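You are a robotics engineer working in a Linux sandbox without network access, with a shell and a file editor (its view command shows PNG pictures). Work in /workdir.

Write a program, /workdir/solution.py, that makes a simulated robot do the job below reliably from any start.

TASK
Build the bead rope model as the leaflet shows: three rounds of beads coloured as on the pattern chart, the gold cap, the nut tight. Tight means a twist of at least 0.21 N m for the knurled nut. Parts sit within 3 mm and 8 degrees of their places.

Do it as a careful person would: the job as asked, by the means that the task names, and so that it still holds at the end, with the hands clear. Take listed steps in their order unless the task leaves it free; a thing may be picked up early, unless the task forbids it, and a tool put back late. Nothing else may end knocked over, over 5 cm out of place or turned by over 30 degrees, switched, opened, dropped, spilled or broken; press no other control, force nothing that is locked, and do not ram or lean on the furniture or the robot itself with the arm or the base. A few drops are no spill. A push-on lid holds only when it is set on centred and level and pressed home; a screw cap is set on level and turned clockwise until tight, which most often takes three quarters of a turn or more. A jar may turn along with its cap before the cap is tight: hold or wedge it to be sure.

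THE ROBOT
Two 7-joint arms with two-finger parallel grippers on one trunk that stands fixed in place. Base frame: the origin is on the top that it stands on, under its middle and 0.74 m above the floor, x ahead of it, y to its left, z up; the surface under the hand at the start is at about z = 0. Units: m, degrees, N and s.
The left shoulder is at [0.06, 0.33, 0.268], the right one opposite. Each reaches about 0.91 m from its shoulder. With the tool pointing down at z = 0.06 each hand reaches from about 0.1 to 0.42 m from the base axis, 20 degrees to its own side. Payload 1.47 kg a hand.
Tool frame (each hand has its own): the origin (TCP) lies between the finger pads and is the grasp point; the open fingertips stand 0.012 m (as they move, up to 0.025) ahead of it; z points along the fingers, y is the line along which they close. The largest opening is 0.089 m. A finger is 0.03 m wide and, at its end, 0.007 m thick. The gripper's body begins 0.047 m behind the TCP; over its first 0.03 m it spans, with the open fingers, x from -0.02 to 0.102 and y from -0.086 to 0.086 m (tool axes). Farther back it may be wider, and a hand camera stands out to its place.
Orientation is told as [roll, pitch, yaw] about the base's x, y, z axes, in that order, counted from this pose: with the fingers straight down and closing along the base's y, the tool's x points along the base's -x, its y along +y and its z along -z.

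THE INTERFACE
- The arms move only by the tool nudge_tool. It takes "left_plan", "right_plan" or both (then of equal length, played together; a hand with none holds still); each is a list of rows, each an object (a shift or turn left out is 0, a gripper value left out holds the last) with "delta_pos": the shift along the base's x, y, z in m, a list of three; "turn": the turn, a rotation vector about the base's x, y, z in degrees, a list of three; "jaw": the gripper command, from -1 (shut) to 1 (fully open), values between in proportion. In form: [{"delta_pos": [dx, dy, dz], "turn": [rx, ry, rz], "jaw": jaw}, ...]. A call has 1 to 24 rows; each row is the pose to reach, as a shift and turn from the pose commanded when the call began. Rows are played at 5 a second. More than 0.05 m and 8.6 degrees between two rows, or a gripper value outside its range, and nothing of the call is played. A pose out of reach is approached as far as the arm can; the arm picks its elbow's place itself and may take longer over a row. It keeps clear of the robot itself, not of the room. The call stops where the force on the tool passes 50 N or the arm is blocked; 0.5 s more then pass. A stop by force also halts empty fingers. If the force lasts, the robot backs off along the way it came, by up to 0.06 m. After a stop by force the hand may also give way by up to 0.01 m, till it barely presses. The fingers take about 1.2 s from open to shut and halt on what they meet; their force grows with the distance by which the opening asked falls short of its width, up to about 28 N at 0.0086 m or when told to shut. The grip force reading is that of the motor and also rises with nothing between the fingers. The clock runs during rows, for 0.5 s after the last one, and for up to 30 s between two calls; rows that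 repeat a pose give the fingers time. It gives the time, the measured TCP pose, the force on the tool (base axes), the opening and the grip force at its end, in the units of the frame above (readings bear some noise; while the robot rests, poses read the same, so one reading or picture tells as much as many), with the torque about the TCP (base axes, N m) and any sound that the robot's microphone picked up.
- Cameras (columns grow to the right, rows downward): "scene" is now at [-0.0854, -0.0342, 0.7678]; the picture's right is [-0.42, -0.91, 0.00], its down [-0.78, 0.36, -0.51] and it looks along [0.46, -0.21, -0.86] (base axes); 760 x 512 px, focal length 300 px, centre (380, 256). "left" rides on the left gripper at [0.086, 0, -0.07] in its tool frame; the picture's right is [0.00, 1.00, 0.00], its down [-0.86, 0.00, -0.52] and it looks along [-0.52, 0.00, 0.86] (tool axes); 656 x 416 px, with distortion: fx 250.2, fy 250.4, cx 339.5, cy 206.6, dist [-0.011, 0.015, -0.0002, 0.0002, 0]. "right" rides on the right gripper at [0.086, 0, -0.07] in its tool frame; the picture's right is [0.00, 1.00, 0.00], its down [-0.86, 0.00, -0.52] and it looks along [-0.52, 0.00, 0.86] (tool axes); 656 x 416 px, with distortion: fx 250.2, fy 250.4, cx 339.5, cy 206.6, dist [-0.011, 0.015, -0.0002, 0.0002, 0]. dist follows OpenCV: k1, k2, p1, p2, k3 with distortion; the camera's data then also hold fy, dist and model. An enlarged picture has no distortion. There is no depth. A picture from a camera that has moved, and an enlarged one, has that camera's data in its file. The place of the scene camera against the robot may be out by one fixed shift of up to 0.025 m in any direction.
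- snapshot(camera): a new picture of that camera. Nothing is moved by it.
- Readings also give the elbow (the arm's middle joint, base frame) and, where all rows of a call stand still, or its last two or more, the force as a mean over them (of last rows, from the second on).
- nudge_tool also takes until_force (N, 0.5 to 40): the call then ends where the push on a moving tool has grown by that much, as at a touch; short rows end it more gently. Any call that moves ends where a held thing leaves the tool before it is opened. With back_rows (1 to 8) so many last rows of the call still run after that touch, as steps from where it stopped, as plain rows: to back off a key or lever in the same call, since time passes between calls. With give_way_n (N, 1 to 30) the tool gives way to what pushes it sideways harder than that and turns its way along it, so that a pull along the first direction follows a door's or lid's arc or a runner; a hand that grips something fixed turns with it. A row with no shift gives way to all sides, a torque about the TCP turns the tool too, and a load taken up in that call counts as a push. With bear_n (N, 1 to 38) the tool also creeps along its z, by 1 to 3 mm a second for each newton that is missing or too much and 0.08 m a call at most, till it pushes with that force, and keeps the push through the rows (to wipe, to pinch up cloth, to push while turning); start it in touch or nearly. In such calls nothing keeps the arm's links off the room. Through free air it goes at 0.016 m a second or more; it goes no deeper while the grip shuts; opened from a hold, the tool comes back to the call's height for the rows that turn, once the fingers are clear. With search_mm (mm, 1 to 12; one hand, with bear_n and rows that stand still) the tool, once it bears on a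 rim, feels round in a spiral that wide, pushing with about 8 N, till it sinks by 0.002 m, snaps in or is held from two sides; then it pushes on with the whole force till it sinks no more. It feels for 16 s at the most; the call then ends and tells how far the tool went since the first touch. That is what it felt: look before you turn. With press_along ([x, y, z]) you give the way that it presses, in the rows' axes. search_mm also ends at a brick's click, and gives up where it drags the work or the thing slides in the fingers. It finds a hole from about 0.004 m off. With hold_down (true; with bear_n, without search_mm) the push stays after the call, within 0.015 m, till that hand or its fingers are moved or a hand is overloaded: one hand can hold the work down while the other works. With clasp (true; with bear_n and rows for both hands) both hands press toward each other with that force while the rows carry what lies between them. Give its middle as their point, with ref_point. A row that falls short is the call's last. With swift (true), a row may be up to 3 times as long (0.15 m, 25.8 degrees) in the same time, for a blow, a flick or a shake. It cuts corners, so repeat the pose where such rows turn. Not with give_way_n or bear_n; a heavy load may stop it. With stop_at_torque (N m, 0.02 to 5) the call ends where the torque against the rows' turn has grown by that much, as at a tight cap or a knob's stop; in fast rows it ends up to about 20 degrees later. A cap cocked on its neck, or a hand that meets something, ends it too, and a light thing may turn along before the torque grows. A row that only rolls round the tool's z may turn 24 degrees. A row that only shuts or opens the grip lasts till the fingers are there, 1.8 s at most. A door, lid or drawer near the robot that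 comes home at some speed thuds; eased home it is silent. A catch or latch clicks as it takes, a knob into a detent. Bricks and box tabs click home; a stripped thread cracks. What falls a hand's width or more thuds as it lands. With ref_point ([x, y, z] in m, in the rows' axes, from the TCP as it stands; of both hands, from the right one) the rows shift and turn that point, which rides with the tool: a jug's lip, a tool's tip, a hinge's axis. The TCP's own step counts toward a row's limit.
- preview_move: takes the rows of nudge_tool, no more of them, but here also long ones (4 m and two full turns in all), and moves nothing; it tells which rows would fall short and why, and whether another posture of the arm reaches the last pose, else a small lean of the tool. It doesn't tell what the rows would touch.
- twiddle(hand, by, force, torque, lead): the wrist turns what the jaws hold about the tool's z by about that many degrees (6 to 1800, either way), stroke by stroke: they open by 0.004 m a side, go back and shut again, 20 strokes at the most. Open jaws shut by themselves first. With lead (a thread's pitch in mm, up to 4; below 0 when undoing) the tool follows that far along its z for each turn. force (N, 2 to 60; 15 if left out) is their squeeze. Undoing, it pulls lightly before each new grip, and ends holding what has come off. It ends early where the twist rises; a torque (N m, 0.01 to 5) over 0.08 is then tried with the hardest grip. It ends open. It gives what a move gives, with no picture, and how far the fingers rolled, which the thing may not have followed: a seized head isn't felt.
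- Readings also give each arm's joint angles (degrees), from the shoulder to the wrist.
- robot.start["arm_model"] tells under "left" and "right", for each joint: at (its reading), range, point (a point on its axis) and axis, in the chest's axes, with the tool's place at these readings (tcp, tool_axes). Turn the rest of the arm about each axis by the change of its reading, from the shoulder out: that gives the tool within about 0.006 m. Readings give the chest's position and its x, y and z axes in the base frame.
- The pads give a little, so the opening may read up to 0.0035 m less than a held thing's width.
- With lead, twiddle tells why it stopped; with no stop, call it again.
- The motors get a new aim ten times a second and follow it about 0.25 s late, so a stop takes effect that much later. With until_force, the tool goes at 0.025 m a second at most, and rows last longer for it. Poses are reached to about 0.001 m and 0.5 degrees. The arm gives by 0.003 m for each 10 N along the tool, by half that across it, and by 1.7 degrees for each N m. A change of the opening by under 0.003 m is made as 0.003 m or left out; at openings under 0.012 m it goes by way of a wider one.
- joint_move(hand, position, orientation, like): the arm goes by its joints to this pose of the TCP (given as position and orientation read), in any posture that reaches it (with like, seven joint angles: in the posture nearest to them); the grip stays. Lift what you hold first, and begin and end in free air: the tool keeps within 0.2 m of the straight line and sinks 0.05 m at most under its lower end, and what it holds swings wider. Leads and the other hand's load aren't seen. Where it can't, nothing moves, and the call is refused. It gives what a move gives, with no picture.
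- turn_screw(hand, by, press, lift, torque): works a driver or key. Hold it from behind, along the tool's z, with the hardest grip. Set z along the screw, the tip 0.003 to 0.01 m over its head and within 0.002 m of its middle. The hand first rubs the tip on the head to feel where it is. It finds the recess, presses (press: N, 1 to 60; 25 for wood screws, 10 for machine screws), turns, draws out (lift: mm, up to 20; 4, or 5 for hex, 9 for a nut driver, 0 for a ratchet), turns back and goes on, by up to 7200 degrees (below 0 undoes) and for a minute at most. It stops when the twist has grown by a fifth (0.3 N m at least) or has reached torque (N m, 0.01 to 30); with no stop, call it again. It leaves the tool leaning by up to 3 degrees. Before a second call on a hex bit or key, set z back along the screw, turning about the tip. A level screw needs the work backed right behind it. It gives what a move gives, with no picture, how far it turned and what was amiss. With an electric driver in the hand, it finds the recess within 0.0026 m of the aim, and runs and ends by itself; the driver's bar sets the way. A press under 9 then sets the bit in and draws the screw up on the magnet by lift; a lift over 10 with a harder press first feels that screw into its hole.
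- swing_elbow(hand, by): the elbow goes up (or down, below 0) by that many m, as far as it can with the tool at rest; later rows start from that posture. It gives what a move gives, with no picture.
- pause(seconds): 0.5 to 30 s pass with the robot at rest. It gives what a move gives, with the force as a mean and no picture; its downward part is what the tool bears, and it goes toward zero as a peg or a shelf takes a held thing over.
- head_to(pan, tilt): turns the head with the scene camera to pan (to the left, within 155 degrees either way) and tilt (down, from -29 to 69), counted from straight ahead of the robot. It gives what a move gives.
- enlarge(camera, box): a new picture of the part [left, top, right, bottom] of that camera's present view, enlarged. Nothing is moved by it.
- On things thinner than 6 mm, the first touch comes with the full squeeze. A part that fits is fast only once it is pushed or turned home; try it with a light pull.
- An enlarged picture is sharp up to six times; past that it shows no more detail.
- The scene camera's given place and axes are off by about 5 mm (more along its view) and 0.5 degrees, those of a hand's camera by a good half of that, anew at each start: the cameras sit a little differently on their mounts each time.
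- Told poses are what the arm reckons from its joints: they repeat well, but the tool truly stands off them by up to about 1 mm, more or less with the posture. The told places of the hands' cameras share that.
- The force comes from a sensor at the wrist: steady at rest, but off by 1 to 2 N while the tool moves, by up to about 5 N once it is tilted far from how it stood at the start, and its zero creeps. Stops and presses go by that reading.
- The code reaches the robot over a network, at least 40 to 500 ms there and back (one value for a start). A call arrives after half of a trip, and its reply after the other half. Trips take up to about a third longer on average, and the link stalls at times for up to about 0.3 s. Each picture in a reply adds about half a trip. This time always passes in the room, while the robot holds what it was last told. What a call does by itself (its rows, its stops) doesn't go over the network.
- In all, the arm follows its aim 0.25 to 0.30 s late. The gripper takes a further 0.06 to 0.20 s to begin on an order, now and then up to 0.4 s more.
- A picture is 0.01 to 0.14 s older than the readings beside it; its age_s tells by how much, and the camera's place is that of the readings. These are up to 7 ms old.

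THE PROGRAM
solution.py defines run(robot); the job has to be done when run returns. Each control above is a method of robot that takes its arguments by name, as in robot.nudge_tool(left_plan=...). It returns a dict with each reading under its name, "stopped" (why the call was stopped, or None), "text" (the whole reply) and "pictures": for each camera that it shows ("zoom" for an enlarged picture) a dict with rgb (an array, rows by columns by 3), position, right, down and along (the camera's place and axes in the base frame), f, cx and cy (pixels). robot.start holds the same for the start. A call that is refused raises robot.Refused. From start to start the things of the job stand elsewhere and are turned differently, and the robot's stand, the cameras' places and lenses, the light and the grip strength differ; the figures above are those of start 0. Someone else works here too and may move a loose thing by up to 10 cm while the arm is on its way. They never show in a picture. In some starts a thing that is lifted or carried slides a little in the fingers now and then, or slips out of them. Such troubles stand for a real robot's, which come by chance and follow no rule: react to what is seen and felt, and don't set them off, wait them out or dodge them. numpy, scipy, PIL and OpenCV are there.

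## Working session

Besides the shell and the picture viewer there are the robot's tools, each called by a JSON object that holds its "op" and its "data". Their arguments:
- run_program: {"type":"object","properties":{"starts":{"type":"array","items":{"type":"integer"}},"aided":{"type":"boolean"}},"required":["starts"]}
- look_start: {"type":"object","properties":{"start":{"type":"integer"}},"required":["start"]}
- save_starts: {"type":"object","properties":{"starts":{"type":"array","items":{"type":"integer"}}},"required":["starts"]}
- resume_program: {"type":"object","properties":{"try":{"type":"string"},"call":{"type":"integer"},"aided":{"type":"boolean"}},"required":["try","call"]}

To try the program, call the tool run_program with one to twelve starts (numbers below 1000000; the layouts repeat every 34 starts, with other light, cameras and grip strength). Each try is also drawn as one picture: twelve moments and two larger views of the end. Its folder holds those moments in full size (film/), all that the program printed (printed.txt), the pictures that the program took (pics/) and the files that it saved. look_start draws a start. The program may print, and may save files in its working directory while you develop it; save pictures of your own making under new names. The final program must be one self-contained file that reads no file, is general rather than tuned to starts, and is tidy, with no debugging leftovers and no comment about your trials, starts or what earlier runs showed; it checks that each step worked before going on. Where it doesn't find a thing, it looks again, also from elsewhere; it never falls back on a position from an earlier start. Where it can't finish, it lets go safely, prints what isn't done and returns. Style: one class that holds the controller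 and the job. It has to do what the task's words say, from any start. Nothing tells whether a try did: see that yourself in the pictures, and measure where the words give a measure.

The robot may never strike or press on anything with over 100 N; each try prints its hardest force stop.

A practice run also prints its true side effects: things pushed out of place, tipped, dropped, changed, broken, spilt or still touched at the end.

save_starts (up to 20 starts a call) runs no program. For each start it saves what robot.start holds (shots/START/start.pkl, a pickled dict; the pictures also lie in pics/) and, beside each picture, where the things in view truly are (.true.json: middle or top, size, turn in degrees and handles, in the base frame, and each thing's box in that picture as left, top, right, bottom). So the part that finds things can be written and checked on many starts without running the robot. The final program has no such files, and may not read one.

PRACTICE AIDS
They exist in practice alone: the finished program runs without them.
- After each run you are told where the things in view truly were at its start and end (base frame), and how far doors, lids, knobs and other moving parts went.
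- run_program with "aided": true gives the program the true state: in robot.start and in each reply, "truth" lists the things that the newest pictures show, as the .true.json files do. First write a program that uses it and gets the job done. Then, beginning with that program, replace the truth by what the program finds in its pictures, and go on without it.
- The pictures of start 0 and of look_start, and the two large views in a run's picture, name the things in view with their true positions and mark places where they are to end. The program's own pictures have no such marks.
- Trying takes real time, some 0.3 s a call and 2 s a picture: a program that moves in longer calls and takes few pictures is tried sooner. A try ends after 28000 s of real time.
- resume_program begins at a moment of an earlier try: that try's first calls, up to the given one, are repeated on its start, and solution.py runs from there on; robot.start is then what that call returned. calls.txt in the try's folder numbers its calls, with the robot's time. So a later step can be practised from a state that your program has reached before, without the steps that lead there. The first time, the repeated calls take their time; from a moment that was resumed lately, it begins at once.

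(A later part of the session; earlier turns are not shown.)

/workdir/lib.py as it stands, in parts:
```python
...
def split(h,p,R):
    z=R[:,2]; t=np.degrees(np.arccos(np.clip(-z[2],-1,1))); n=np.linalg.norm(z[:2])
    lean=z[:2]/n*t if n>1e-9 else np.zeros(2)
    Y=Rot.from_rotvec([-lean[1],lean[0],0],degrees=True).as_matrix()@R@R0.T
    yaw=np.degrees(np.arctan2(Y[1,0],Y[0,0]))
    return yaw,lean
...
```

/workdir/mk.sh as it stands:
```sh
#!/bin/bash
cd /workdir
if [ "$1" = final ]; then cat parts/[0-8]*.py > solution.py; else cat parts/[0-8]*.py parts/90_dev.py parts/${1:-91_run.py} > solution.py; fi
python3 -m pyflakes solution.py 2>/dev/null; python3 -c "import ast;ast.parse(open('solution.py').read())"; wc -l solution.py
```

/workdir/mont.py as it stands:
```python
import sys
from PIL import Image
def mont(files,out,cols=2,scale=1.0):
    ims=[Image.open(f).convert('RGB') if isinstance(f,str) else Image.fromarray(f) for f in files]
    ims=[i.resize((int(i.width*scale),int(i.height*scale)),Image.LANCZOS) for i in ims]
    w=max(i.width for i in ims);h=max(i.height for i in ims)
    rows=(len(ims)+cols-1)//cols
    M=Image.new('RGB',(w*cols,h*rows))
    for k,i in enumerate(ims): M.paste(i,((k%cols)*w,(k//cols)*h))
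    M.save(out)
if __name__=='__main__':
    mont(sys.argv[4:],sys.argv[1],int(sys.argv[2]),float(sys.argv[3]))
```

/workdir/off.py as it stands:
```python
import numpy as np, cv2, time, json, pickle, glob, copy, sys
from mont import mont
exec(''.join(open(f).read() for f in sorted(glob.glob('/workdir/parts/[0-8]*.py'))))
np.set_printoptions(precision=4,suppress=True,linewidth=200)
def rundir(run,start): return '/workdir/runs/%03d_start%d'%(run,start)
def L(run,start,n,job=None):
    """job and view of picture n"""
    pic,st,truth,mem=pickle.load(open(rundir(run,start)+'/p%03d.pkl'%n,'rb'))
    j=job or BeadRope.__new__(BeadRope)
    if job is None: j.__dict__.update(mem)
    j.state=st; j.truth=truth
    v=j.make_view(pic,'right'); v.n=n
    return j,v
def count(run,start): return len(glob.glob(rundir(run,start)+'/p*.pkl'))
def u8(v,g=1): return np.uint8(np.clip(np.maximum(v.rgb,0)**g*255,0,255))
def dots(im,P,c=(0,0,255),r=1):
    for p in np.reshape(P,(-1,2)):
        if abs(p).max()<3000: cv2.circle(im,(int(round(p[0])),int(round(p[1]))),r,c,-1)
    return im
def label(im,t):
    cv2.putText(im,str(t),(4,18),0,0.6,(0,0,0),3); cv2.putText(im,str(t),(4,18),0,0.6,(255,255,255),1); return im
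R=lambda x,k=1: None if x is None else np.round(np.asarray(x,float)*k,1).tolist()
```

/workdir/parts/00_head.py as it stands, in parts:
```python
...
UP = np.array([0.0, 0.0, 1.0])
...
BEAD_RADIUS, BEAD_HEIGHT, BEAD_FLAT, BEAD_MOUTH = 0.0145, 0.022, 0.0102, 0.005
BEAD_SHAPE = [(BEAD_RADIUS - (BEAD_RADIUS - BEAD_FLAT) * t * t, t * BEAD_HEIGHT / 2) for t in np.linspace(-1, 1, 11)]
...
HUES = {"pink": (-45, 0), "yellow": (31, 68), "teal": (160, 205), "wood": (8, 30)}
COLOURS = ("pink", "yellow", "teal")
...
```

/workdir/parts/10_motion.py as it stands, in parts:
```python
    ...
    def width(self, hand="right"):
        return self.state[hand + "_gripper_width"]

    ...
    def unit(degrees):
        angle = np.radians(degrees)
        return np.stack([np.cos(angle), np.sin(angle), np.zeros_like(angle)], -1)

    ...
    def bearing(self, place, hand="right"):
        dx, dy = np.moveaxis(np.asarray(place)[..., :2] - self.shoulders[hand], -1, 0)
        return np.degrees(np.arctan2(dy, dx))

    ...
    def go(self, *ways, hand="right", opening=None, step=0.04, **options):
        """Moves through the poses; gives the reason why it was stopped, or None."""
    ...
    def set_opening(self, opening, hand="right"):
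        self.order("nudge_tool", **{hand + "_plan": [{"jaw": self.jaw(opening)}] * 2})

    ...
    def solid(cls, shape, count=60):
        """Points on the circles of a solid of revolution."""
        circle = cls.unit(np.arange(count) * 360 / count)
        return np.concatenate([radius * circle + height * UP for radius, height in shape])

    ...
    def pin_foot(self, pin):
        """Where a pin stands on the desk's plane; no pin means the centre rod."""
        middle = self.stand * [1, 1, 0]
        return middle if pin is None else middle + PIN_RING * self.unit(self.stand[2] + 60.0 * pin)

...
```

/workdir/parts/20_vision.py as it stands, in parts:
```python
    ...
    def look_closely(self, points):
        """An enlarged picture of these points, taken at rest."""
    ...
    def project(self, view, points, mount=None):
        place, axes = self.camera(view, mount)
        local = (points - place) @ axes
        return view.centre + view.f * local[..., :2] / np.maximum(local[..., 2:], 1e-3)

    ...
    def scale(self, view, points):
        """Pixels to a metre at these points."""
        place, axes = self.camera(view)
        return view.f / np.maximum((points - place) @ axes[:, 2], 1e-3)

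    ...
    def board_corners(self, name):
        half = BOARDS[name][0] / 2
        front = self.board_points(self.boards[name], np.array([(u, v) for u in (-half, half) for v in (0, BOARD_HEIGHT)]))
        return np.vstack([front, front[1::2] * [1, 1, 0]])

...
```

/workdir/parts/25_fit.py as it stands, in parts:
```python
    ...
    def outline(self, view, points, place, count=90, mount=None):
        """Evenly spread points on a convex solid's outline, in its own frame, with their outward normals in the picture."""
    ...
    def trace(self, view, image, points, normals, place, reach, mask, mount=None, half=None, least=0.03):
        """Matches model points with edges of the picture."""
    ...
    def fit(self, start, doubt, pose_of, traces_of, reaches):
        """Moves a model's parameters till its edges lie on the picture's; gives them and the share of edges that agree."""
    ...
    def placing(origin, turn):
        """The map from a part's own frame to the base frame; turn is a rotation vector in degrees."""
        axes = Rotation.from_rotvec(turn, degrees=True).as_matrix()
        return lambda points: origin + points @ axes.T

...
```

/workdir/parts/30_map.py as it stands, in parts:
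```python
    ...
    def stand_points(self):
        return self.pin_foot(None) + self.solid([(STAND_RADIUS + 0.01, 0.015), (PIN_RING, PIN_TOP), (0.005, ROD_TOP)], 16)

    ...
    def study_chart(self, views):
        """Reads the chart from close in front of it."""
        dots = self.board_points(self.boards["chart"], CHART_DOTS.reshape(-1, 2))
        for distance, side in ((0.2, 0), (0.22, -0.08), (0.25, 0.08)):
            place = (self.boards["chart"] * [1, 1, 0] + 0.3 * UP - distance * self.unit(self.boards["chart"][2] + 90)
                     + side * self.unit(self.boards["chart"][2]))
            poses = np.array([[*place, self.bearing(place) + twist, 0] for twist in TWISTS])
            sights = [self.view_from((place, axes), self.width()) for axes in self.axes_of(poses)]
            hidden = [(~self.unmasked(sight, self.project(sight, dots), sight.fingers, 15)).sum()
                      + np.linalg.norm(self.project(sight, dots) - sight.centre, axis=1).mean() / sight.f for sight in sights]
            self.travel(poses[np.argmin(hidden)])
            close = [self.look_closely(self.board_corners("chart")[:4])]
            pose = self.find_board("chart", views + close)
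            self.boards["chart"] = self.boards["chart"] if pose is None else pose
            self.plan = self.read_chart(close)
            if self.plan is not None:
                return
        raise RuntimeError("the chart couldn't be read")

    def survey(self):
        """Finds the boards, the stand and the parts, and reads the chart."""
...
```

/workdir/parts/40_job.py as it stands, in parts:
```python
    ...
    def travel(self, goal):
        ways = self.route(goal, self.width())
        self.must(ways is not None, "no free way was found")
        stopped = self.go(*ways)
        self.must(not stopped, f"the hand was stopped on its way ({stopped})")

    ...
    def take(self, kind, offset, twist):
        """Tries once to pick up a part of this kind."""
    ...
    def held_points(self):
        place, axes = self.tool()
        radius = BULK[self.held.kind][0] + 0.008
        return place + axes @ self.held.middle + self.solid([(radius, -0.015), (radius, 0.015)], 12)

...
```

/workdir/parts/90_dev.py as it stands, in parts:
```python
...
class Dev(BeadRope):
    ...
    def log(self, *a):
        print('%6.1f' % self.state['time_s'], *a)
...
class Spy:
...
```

View /workdir/v/a.png

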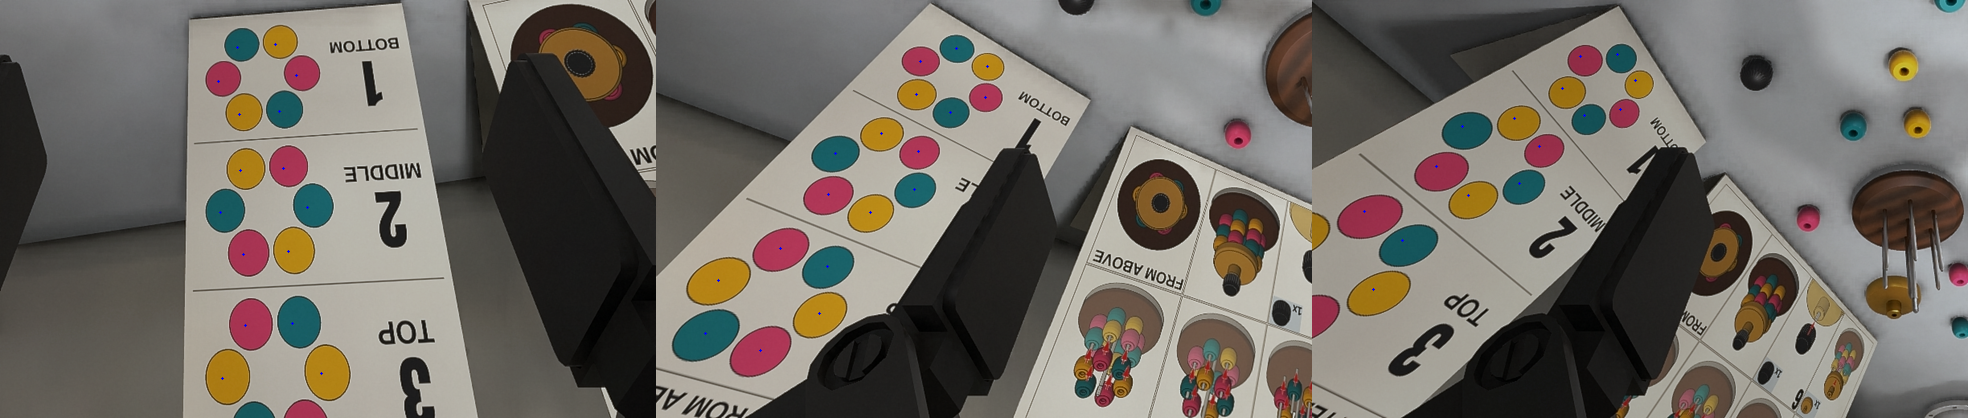

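```bash
cd /workdir && python3 - <<'E'
s=open('parts/30_map.py').read()
s=s.replace("for distance, side in ((0.2, 0), (0.22, -0.08), (0.25, 0.08)):","close = []\n        for distance, side in ((0.15, 0), (0.18, -0.08), (0.2, 0.08)):")
s=s.replace("[1, 1, 0] + 0.3 * UP - distance","[1, 1, 0] + 0.39 * UP - distance")
s=s.replace("""close = [self.look_closely(self.board_corners("chart")[:4])]""","""close.append(self.look_closely(self.board_corners("chart")[:4]))""")
open('parts/30_map.py','w').write(s)
E
./mk.sh
```

```text
1062 solution.py
```

{"op": "run_program", "data": {"starts": [3], "aided": true}}

```text
start 3: the program ran to its end; ended at 156 s after 87 calls; force stops 0; side effects: none; picture: runs/009_start3/film.png
truly, at the start (base frame, m): pin stand middle [0.391, -0.193, 0.068], turned -130.0 degrees; pink model bead middle [0.536, -0.608, 0.011], turned 179.0 degrees; yellow model bead middle [0.344, -0.311, 0.011], turned -127.0 degrees; teal model bead middle [0.467, -0.464, 0.011], turned -17.0 degrees; pink model bead middle [0.214, -0.154, 0.011], turned 135.0 degrees; yellow model bead middle [0.168, -0.223, 0.011], turned 157.0 degrees; teal model bead middle [0.497, -0.293, 0.011], turned -131.0 degrees; teal model bead middle [0.384, -0.572, 0.011], turned 64.0 degrees; pink model bead middle [0.647, -0.491, 0.011], turned -167.0 degrees; yellow model bead middle [0.435, -0.321, 0.011], turned -172.0 degrees; teal model bead middle [0.193, -0.339, 0.011], turned 119.0 degrees; pink model bead middle [0.271, -0.098, 0.011], turned 20.0 degrees; yellow model bead middle [0.477, -0.382, 0.011], turned -143.0 degrees; yellow model bead middle [0.396, -0.432, 0.011], turned 160.0 degrees; teal model bead middle [0.206, 0.024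, 0.011], turned -131.0 degrees; pink model bead middle [0.555, -0.453, 0.011], turned 66.0 degrees
truly, at the end (base frame, m): pin stand middle [0.391, -0.193, 0.068], turned -130.0 degrees; pink model bead middle [0.536, -0.608, 0.011], turned 179.0 degrees; yellow model bead middle [0.344, -0.311, 0.011], turned -127.0 degrees; teal model bead middle [0.467, -0.464, 0.011], turned -17.0 degrees; pink model bead middle [0.214, -0.154, 0.011], turned 135.0 degrees; yellow model bead middle [0.168, -0.223, 0.011], turned 157.0 degrees; teal model bead middle [0.487, -0.28, 0.011], turned -123.0 degrees; teal model bead middle [0.384, -0.572, 0.011], turned 64.0 degrees; pink model bead middle [0.647, -0.491, 0.011], turned -167.0 degrees; yellow model bead middle [0.435, -0.321, 0.011], turned -172.0 degrees; teal model bead middle [0.193, -0.339, 0.011], turned 119.0 degrees; pink model bead middle [0.271, -0.098, 0.011], turned 20.0 degrees; yellow model bead middle [0.477, -0.382, 0.011], turned -143.0 degrees; yellow model bead middle [0.396, -0.432, 0.011], turned 160.0 degrees; teal model bead middle [0.206, 0.024, 0.011], turned -131.0 degrees; pink model bead middle [0.555, -0.453, 0.011], turned 66.0 degrees
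  49.6 c29 p14 calibrate ([0.5, 4.2, 0.8], [0.8, -0.2, 0.0], array([  0.3914,  -0.1936, -10.282 ]))
  55.6 c32 p15 survey (['pytpyt', 'tpytpy', 'ytpytp'], array([  0.3914,  -0.1936, -70.282 ]), {'chart': array([  0.6959,  -0.278 , -52.22  ]), 'leaflet': array([  0.4556,  -0.0227, -43.3352])}, 20)
  55.6 c33 p15 plan_grip ('pink', [500.6, -133.8], [60.6, 0.0], [np.float64(0.39), np.float64(0.19), np.float64(0.09)])
  73.9 c41 p17 take (True, 0.0284, [-5.7, -0.0, 18.3])
  79.1 c44 p18 check_stand [[391.0, -193.0, -70.2], [-169.5, 81.6, 177.0], 0]
  87.7 c50 p19 check_stand [[390.8, -192.3, -70.4], [-169.6, 80.1, 128.6], 0]
  97.9 c55 p19 set_opening (87.0, [0.0, 0.1, -0.1], 0.0352, 0.1)
 101.4 c58 p20 thread_bead (0, 0, [401.9, -223.4, 39.0], (array([ 0.271, -0.098,  0.011]), 20.0, 0))
 101.4 c59 p20 plan_grip ('teal', [498.3, -293.8], [209.6, 0.0], [np.float64(0.19), np.float64(0.19), np.float64(0.09)])
 110.0 c63 p22 take (False, 0.044, None)
 134.6 c77 p28 plan_grip ('teal', [507.7, -352.9], [209.6, 0.0], [np.float64(0.36), np.float64(0.19), np.float64(0.09)])
 153.6 c86 p30 take (True, 0.0268, [-6.2, -0.0, 19.1])
 156.2 REPLY nudge_tool stopped in row 8 (right hand): the held thing left the tool; the commanded pose is now the measured one | right_position: [0.4573, -0.2172, 0.1904] / right_orientation: [0.3, 0.2, -137.9] / right_wrist_force: [-0.2, 0.4, -0.1] / right_ft_torque: [-0.05, -0.03, 0.01] / right_gripper_width: 0.0164 / right_finger_force: 0.1 / right joints allow a turn about the tool's z of: [250.0, -140.0] / heard: thud / stopped in row 8 (right hand): the held thing left the tool; the commanded pose is now the measured one
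Traceback (most recent call last):
  File "solution.py", line 954, in thread_bead
    self.travel(pose) if height > 0.16 else self.settle(pose)
    ~~~~~~~~~~~^^^^^^
  File "solution.py", line 849, in travel
    self.must(not stopped, f"the hand was stopped on its way ({stopped})")
    ~~~~~~~~~^^^^^^^^^^^^^^^^^^^^^^^^^^^^^^^^^^^^^^^^^^^^^^^^^^^^^^^^^^^^^
  File "solution.py", line 843, in must
    raise RuntimeError(trouble)
RuntimeError: the hand was stopped on its way (stopped in row 8 (right hand): the held thing left the tool; the commanded pose is now the measured one)
```

```bash
cd /workdir && cat > sh.py <<'E'
from off import *
run,start=int(sys.argv[1]),int(sys.argv[2]); cols=int(sys.argv[3]); ims=[]
for n in map(int,sys.argv[4:]):
    j,v=L(run,start,n); ims.append(label(cv2.resize(u8(v),(656,418)),'%d t%.1f'%(n,j.state['time_s'])))
mont(ims,'v/a.png',cols,1 if cols<4 else 0.75)
E
rm -f v/a.png; python3 sh.py 9 3 3 16 17 18 19 20 21 22 29 30; sed -n 59,90p runs/009_start3/calls.txt | tr '\n' ';'
```

```text
59 103.0 s preview_move;60 107.0 s nudge_tool;61 107.4 s snapshot;62 110.0 s nudge_tool;63 110.4 s snapshot;64 115.5 s nudge_tool;65 117.3 s nudge_tool;66 117.8 s snapshot;67 120.7 s nudge_tool;68 121.2 s snapshot;69 124.0 s nudge_tool;70 124.4 s snapshot;71 127.2 s nudge_tool;72 127.8 s snapshot;73 130.6 s nudge_tool;74 131.1 s snapshot;75 134.6 s nudge_tool;76 135.1 s snapshot;77 135.8 s preview_move;78 140.1 s nudge_tool;79 143.4 s nudge_tool;80 143.9 s snapshot;81 145.7 s nudge_tool;82 146.2 s snapshot;83 147.8 s nudge_tool;84 150.2 s nudge_tool;85 152.2 s nudge_tool;86 153.6 s nudge_tool;87 156.2 s nudge_tool;
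```

View /workdir/v/a.png

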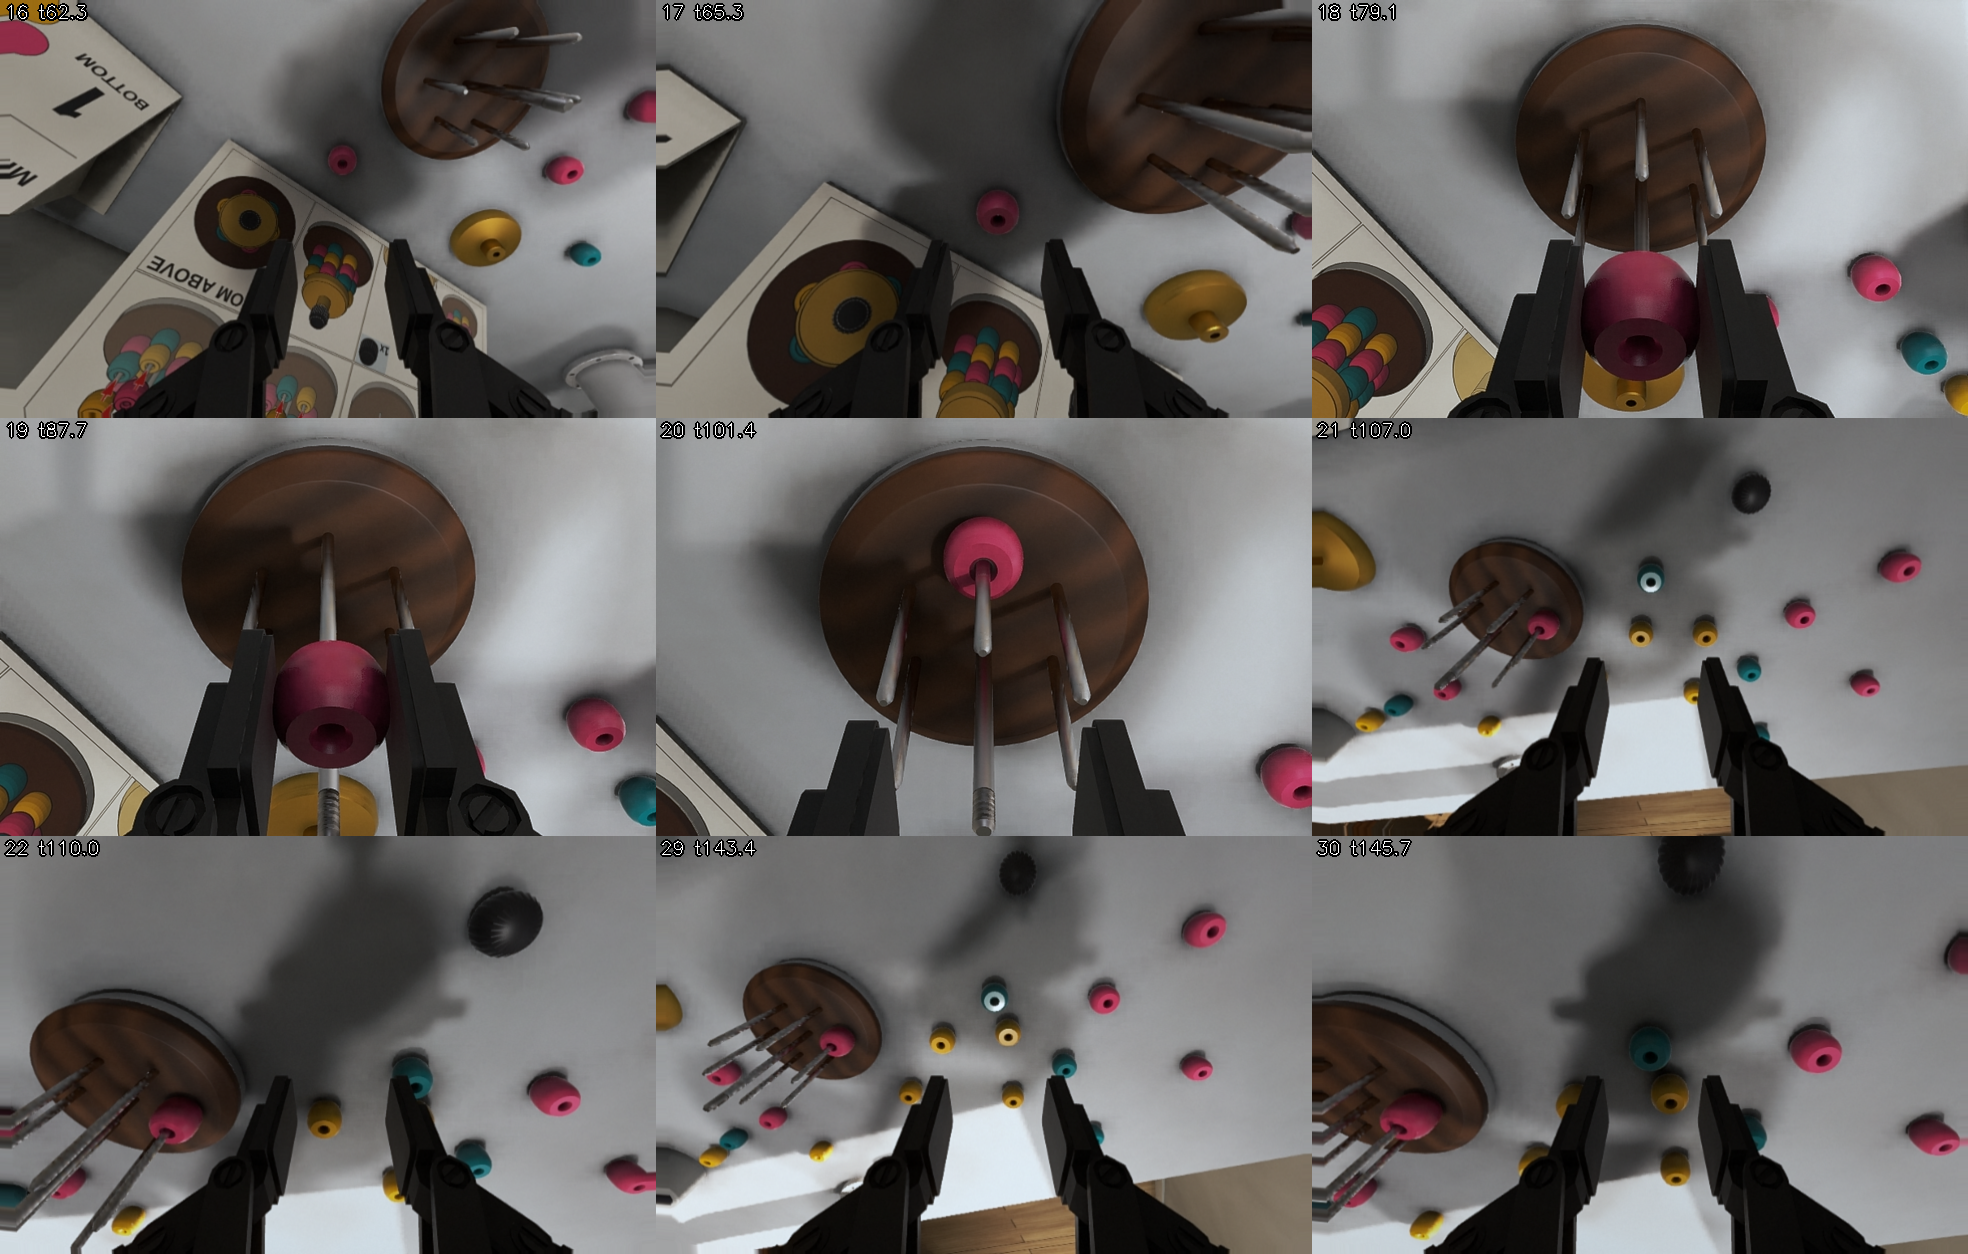

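```bash
cd /workdir && cat >> parts/25_fit.py <<'E'
    def ring(self, view, radius, height, place, count=40):
        """Points on a circle about a part's axis, with their outward normals in the picture."""
        points = self.solid([(radius, height)], count)
        pixels = self.project(view, place(points))
        normals = (np.roll(pixels, -1, 0) - np.roll(pixels, 1, 0))[:, ::-1] * [1, -1]
        normals *= np.sign(((pixels - pixels.mean(0)) * normals).sum(1, keepdims=True))
        return points, normals / (np.linalg.norm(normals, axis=1, keepdims=True) + 1e-9)

    @staticmethod
    def colourfulness(view, colour):
        """A picture that is bright where the view has this colour."""
        hue, saturation, value = cv2.split(view.hsv)
        low, high = HUES[colour]
        near = np.clip(1.5 - np.abs(hue - (low + high) / 2) / (high - low) * 2, 0, 1)
        return np.float32(near * np.minimum(saturation, 0.6) * np.clip(value / 0.08, 0, 1))

    def fit_bead(self, view, colour, middle, axis, doubt, frame, mouth=True):
        """A bead's middle and axis in the base frame, from guesses, and the share of edges that agree.

        The doubts are those of its shift along the axes of the frame and of its tilt about the first two.
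        """
        upright = Rotation.align_vectors([axis], [UP])[0]
        tint, shade = self.colourfulness(view, colour), np.log(view.rgb + 0.05) / 3

        def pose_of(values):
            turn = Rotation.from_rotvec(frame[:, :2] @ values[3:], degrees=True) * upright
            return self.placing(middle + frame @ values[:3], turn.as_rotvec(degrees=True)), None

        def traces_of(values, reach):
            place = pose_of(values)[0]
            points, normals = self.outline(view, self.solid(BEAD_SHAPE, 48), place, 70)
            traces = self.trace(view, tint if reach > 2.5 else shade, points, normals, place, reach, view.fingers)
            if mouth and reach < 7:
                points, normals = self.ring(view, BEAD_MOUTH, BEAD_HEIGHT / 2, place)
                traces += self.trace(view, shade, points, normals, place, reach, view.fingers)
            return traces

        wide = 3 * max(doubt[:3]) * self.scale(view, middle)
        values, share = self.fit(np.zeros(5), doubt, pose_of, traces_of, (wide, max(wide / 2, 7), 6, 4, 2.5, 2))
        middle, above = pose_of(values)[0](np.array([0 * UP, UP]))
        return middle, above - middle, share

E
cat > t6.py <<'E'
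from off import *
ims=[]
for n in (18,19):
    j,v=L(9,3,n); p,A=v.tool
    m,ax,sh=j.fit_bead(v,'pink',p+A@j.held.middle,A@j.held.axis,[0.003,0.0005,0.003,1,10],A)
    print(R(j.held.middle,1e3),R((m-p)@A,1e3),(ax@A).round(3),sh)
    place=j.placing(m,Rotation.align_vectors([ax],[UP])[0].as_rotvec(degrees=True))
    c=j.project(v,m); k=4
    M=np.array([[k,0,400-k*c[0]],[0,k,400-k*c[1]]])
    im=cv2.warpAffine(u8(v,0.6),M,(800,800),flags=cv2.INTER_CUBIC)
    for P in (j.outline(v,j.solid(BEAD_SHAPE),place)[0],j.solid([(BEAD_MOUTH,0.011),(BEAD_FLAT,0.011),(0.0035,0.0095)],40)):
        dots(im,(j.project(v,place(P))-c)*k+400,(0,255,0),1)
    ims.append(im)
mont(ims,'v/a.png',2,1)
E
rm -f v/a.png; python3 t6.py
```

```text
[-5.7, -0.0, 18.3] [-2.6, -0.0, 13.4] [-0.029 -0.007 -1.   ] 0.8352941176470589
[-5.7, -0.0, 18.3] [-2.3, -0.0, 13.1] [-0.034 -0.005 -0.999] 0.7764705882352941
```

View /workdir/v/a.png

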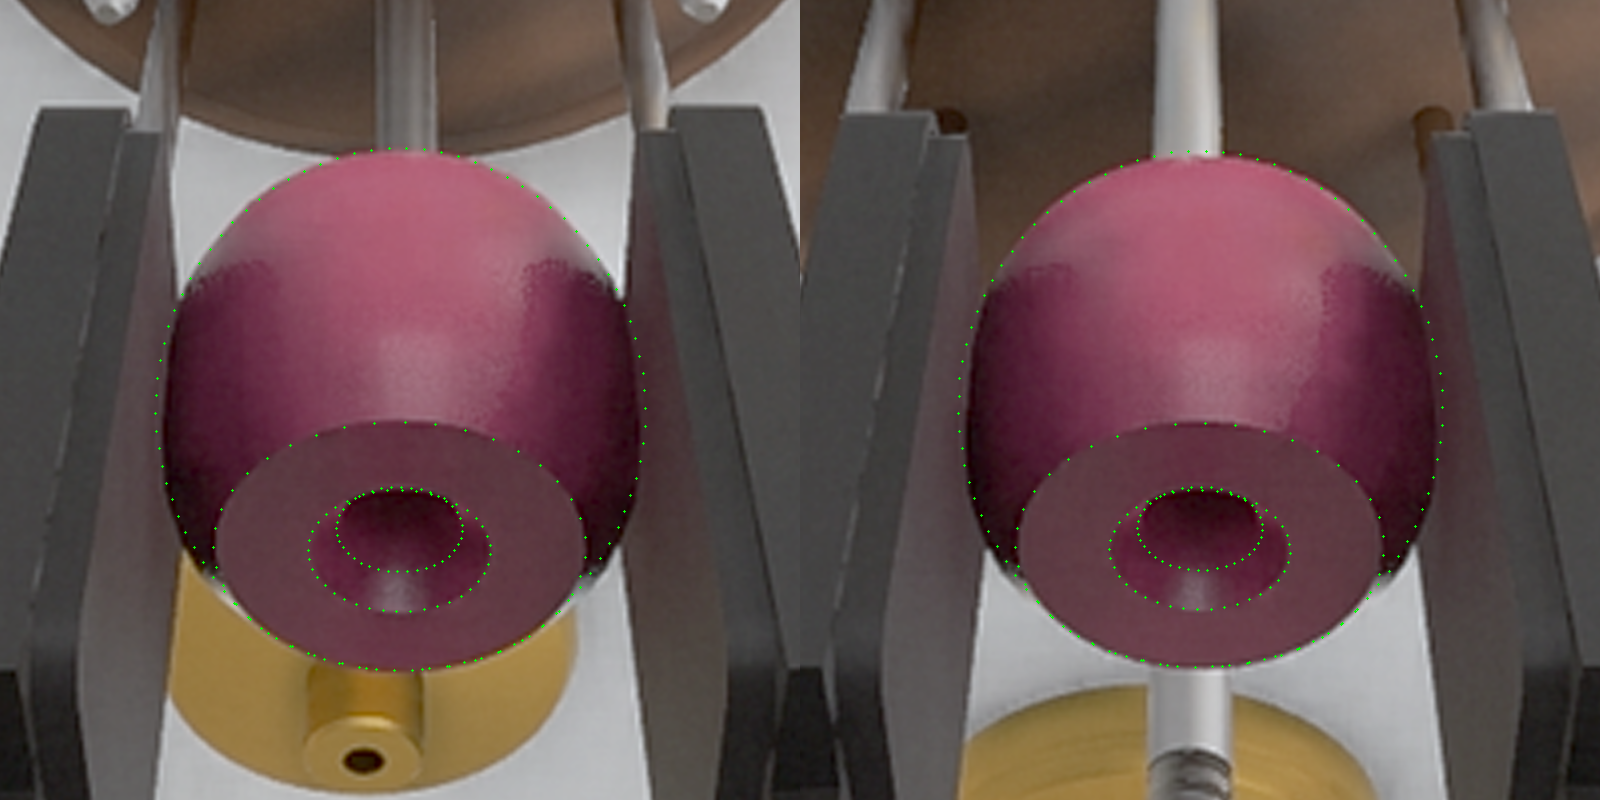

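```bash
cd /workdir && cat > parts/92_ba.py <<'E'
def run(robot):
    spy = Spy(robot); s = spy.job = Dev(spy)
    try:
        s.survey()
        def tag(t): print('TAG', s.n, t)
        for twist, z, off in ((60, 0.165, 0.04), (60, 0.3, 0.0), (150, 0.3, -0.08), (150, 0.165, -0.03), (240, 0.165, 0.04), (240, 0.24, 0.1), (320, 0.24, -0.12), (320, 0.165, 0.0)):
            yaw = s.bearing(s.stand) + twist
            p = s.pin_foot(None) - off * s.unit(yaw) + z * UP
            try: s.travel(np.array([*p, yaw, 0]))
            except RuntimeError as e: print(e); continue
            s.look_closely(s.stand_points()); tag('stand')
        for kind in ('yellow', 'teal', 'nut', 'cap'):
            for k in range(3):
                if s.take(kind, -0.005 if kind in COLOURS else 0, 180): break
            else: continue
            pose = s.pose(); low = pose - [0, 0, 0.06, 0, 0]
            s.look_closely(s.held_points()); tag('held ' + kind); print(s.width())
            s.go(low + [0, 0, 0.01, 0, 0]); s.go(low, step=0.003, until_force=4)
            s.look_closely(s.held_points()); tag('down ' + kind); print(s.width(), s.state['right_wrist_force'])
            P = s.held_points()
            s.set_opening(0.06); s.held = None
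            s.look_closely(P); tag('free ' + kind)
            for dz, back in ((0.03, 0), (0.08, 0.0), (0.08, 0.08)):
                s.go(low + [0, 0, dz, 0, 0] + np.r_[back * s.unit(low[3]), 0, 0]); s.look_closely(P); tag('free ' + kind)
            s.go(low + [0, 0, 0.16, 0, 0])
    except Exception:
        traceback.print_exc(limit=-3, file=__import__('sys').stdout)
E
./mk.sh 92_ba.py
```

```text
1111 solution.py
```

{"op": "run_program", "data": {"starts": [10,13,8], "aided": true}}

```text
start 10: the program ran to its end; ended at 160 s after 120 calls; force stops 0; side effects: none; picture: runs/010_start10/film.png
truly, at the start (base frame, m): pin stand middle [0.388, -0.226, 0.068], turned -44.0 degrees; pink model bead middle [0.514, -0.651, 0.011], turned 92.0 degrees; yellow model bead middle [0.552, -0.225, 0.011], turned 70.0 degrees; teal model bead middle [0.772, -0.509, 0.011], turned 159.0 degrees; pink model bead middle [0.307, -0.008, 0.011], turned -21.0 degrees; yellow model bead middle [0.429, -0.077, 0.011], turned 117.0 degrees; teal model bead middle [0.429, -0.439, 0.011], turned -166.0 degrees; teal model bead middle [0.529, -0.477, 0.011], turned -124.0 degrees; pink model bead middle [0.454, -0.36, 0.011], turned 37.0 degrees; yellow model bead middle [0.173, -0.365, 0.011], turned 163.0 degrees; teal model bead middle [0.197, -0.059, 0.011], turned 82.0 degrees; pink model bead middle [0.3, -0.37, 0.011], turned -86.0 degrees; yellow model bead middle [0.541, -0.582, 0.011], turned -169.0 degrees; yellow model bead middle [0.287, -0.303, 0.011], turned -17.0 degrees; teal model bead middle [0.234, 0.038, 0.011], turned -85.0 degrees; pink model bead middle [0.373, -0.606, 0.011], turned -85.0 degrees
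truly, at the end (base frame, m): pin stand middle [0.388, -0.226, 0.068], turned -44.0 degrees; pink model bead middle [0.514, -0.651, 0.011], turned 92.0 degrees; yellow model bead middle [0.552, -0.225, 0.011], turned 70.0 degrees; teal model bead middle [0.772, -0.509, 0.011], turned 159.0 degrees; pink model bead middle [0.307, -0.008, 0.011], turned -21.0 degrees; yellow model bead middle [0.429, -0.077, 0.011], turned 117.0 degrees; teal model bead middle [0.432, -0.442, 0.011], turned -166.0 degrees; teal model bead middle [0.529, -0.477, 0.011], turned -124.0 degrees; pink model bead middle [0.454, -0.36, 0.011], turned 37.0 degrees; yellow model bead middle [0.173, -0.365, 0.011], turned 163.0 degrees; teal model bead middle [0.197, -0.059, 0.011], turned 82.0 degrees; pink model bead middle [0.3, -0.37, 0.011], turned -86.0 degrees; yellow model bead middle [0.541, -0.582, 0.011], turned -169.0 degrees; yellow model bead middle [0.336, -0.291, 0.011], turned -121.0 degrees; teal model bead middle [0.234, 0.038, 0.011], turned -85.0 degrees; pink model bead middle [0.373, -0.606, 0.011], turned -85.0 degrees
TAG 16 stand
TAG 17 stand
TAG 18 stand
TAG 19 stand
TAG 20 stand
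TAG 21 stand
TAG 22 stand
TAG 23 stand
TAG 26 held yellow
0.0172
 101.9 REPLY nudge_tool stopped in row 1 (right hand): the held thing left the tool; the commanded pose is now the measured one | right_position: [0.2906, -0.3041, 0.0828] / right_orientation: [0.0, 0.0, 176.5] / right_wrist_force: [0.0, 0.0, 0.2] / right_ft_torque: [-0.01, 0.01, 0.0] / right_gripper_width: 0.0172 / right_finger_force: 0.1 / right joints allow a turn about the tool's z of: [70.0, -230.0] / stopped in row 1 (right hand): the held thing left the tool; the commanded pose is now the measured one
TAG 27 down yellow
0.0172 [-0.2, 0.0, 0.2]
TAG 28 free yellow
TAG 29 free yellow
TAG 30 free yellow
TAG 31 free yellow
TAG 34 held teal
0.0279
TAG 35 down teal
0.0279 [-0.1, 0.1, -0.1]
TAG 36 free teal
TAG 37 free teal
TAG 38 free teal
TAG 39 free teal
Traceback (most recent call last):
  File "solution.py", line 1098, in run
    if s.take(kind, -0.005 if kind in COLOURS else 0, 180): break
       ~~~~~~^^^^^^^^^^^^^^^^^^^^^^^^^^^^^^^^^^^^^^^^^^^^^
  File "solution.py", line 930, in take
    self.must(plan is not None, f"no {kind} part is within reach")
    ~~~~~~~~~^^^^^^^^^^^^^^^^^^^^^^^^^^^^^^^^^^^^^^^^^^^^^^^^^^^^^
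  File "solution.py", line 885, in must
    raise RuntimeError(trouble)
RuntimeError: no nut part is within reach

start 13: the program ran to its end; ended at 187 s after 168 calls; force stops 0; side effects: none; picture: runs/010_start13/film.png
truly, at the start (base frame, m): pin stand middle [0.358, -0.162, 0.068], turned 35.0 degrees; pink model bead middle [0.406, -0.327, 0.011], turned 111.0 degrees; yellow model bead middle [0.208, -0.268, 0.011], turned 36.0 degrees; teal model bead middle [0.508, -0.334, 0.011], turned 19.0 degrees; pink model bead middle [0.152, 0.009, 0.011], turned -56.0 degrees; yellow model bead middle [0.099, -0.156, 0.011], turned -45.0 degrees; teal model bead middle [0.618, -0.408, 0.011], turned -112.0 degrees; teal model bead middle [0.5, -0.405, 0.011], turned -53.0 degrees; pink model bead middle [0.561, -0.179, 0.011], turned -26.0 degrees; yellow model bead middle [0.384, -0.012, 0.011], turned 7.0 degrees; teal model bead middle [0.179, -0.166, 0.011], turned 124.0 degrees; pink model bead middle [0.422, -0.446, 0.011], turned -3.0 degrees; yellow model bead middle [0.487, -0.206, 0.011], turned 37.0 degrees; yellow model bead middle [0.561, -0.5, 0.011], turned -154.0 degrees; teal model bead middle [0.252, 0.132, 0.011], turned -126.0 degrees; pink model bead middle [0.123, -0.099, 0.011], turned -102.0 degrees
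truly, at the end (base frame, m): pin stand middle [0.358, -0.162, 0.068], turned 35.0 degrees; pink model bead middle [0.406, -0.327, 0.011], turned 111.0 degrees; yellow model bead middle [0.208, -0.268, 0.011], turned 36.0 degrees; teal model bead middle [0.508, -0.334, 0.011], turned 19.0 degrees; pink model bead middle [0.152, 0.009, 0.011], turned -56.0 degrees; yellow model bead middle [0.099, -0.156, 0.011], turned -45.0 degrees; teal model bead middle [0.618, -0.408, 0.011], turned -112.0 degrees; teal model bead middle [0.5, -0.405, 0.011], turned -53.0 degrees; pink model bead middle [0.561, -0.179, 0.011], turned -26.0 degrees; yellow model bead middle [0.384, -0.012, 0.011], turned 7.0 degrees; teal model bead middle [0.18, -0.16, 0.011], turned 122.0 degrees; pink model bead middle [0.422, -0.446, 0.011], turned -3.0 degrees; yellow model bead middle [0.49, -0.206, 0.011], turned 39.0 degrees; teal model bead middle [0.252, 0.132, 0.011], turned -126.0 degrees; pink model bead middle [0.123, -0.099, 0.011], turned -102.0 degrees; yellow model bead middle [0.242, 0.022, 0.011], turned 49.0 degrees
TAG 16 stand
TAG 17 stand
TAG 18 stand
TAG 19 stand
TAG 20 stand
TAG 21 stand
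TAG 22 stand
TAG 23 stand
TAG 26 held yellow
0.0268
TAG 27 down yellow
0.0268 [0.3, -0.2, 0.2]
TAG 28 free yellow
TAG 29 free yellow
TAG 30 free yellow
TAG 31 free yellow
TAG 34 held teal
0.0268
TAG 35 down teal
0.0268 [0.3, 0.0, 0.1]
TAG 36 free teal
TAG 37 free teal
TAG 38 free teal
TAG 39 free teal
TAG 42 held nut
0.0293
TAG 43 down nut
0.0293 [0.3, 0.1, 0.1]
TAG 44 free nut
TAG 45 free nut
TAG 46 free nut
TAG 47 free nut
TAG 50 held cap
0.0216
TAG 51 down cap
0.0216 [0.4, 0.0, -0.5]
TAG 52 free cap
TAG 53 free cap
TAG 54 free cap
TAG 55 free cap

start 8: the program ran to its end; ended at 233 s after 173 calls; force stops 0; side effects: none; picture: runs/010_start8/film.png
truly, at the start (base frame, m): pin stand middle [0.522, -0.187, 0.068], turned -128.0 degrees; pink model bead middle [0.827, -0.347, 0.011], turned 50.0 degrees; yellow model bead middle [0.605, -0.596, 0.011], turned 117.0 degrees; teal model bead middle [0.712, -0.398, 0.011], turned -97.0 degrees; pink model bead middle [0.25, -0.326, 0.011], turned 47.0 degrees; yellow model bead middle [0.165, -0.02, 0.011], turned 31.0 degrees; teal model bead middle [0.677, -0.321, 0.011], turned 136.0 degrees; teal model bead middle [0.743, -0.348, 0.011], turned 136.0 degrees; pink model bead middle [0.348, -0.387, 0.011], turned -68.0 degrees; yellow model bead middle [0.192, -0.1, 0.011], turned -53.0 degrees; teal model bead middle [0.492, -0.384, 0.011], turned 18.0 degrees; pink model bead middle [0.418, -0.32, 0.011], turned -135.0 degrees; yellow model bead middle [0.678, -0.59, 0.011], turned 108.0 degrees; yellow model bead middle [0.676, -0.448, 0.011], turned 105.0 degrees; teal model bead middle [0.271, -0.17, 0.011], turned -120.0 degrees; pink model bead middle [0.414, -0.006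, 0.011], turned 102.0 degrees
truly, at the end (base frame, m): pin stand middle [0.522, -0.187, 0.068], turned -128.0 degrees; yellow model bead middle [0.605, -0.596, 0.011], turned 117.0 degrees; teal model bead middle [0.712, -0.398, 0.011], turned -97.0 degrees; pink model bead middle [0.25, -0.326, 0.011], turned 47.0 degrees; yellow model bead middle [0.165, -0.02, 0.011], turned 31.0 degrees; teal model bead middle [0.677, -0.321, 0.011], turned 136.0 degrees; teal model bead middle [0.743, -0.348, 0.011], turned 136.0 degrees; pink model bead middle [0.348, -0.387, 0.011], turned -68.0 degrees; yellow model bead middle [0.19, -0.101, 0.011], turned -52.0 degrees; teal model bead middle [0.494, -0.386, 0.011], turned 15.0 degrees; pink model bead middle [0.418, -0.32, 0.011], turned -135.0 degrees; yellow model bead middle [0.678, -0.59, 0.011], turned 108.0 degrees; yellow model bead middle [0.676, -0.448, 0.011], turned 105.0 degrees; teal model bead middle [0.271, -0.17, 0.011], turned -120.0 degrees; pink model bead middle [0.414, -0.006, 0.011], turned 102.0 degrees; yellow model bead middle [0.313, 0.117, 0.011], turned -31.0 degrees
TAG 16 stand
TAG 17 stand
TAG 18 stand
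TAG 19 stand
TAG 20 stand
TAG 21 stand
TAG 22 stand
TAG 23 stand
TAG 28 held yellow
0.0268
TAG 29 down yellow
0.0268 [-0.2, 0.5, -0.1]
TAG 30 free yellow
TAG 31 free yellow
TAG 32 free yellow
TAG 33 free yellow
TAG 36 held teal
0.0268
TAG 37 down teal
0.0268 [0.1, -0.1, -0.2]
TAG 38 free teal
TAG 39 free teal
TAG 40 free teal
TAG 41 free teal
TAG 44 held nut
0.0299
TAG 45 down nut
0.0299 [0.3, 0.0, 1.9]
TAG 46 free nut
TAG 47 free nut
TAG 48 free nut
TAG 49 free nut
TAG 52 held cap
0.022
TAG 53 down cap
0.022 [-0.2, -0.1, -0.8]
TAG 54 free cap
TAG 55 free cap
TAG 56 free cap
TAG 57 free cap
```

```bash
cd /workdir && rm -f v/a.png; cat > sh.py <<'E'
from off import *
# sh.py cols run:start:n,n,...
cols=int(sys.argv[1]); ims=[]
for a in sys.argv[2:]:
    run,start,ns=a.split(':')
    for n in map(int,ns.split(',')):
        j,v=L(int(run),int(start),n); ims.append(label(cv2.resize(u8(v,0.8),(656,418)),'s%s p%d t%.1f w%.1f'%(start,n,j.state['time_s'],j.width()*1e3)))
mont(ims,'v/a.png',cols,1 if cols<4 else 0.75)
E
python3 sh.py 4 10:10:25,26,27,29,33,34,35,36 10:13:25,26,27,28,33,34,35,36
```

```text
(no output)
```

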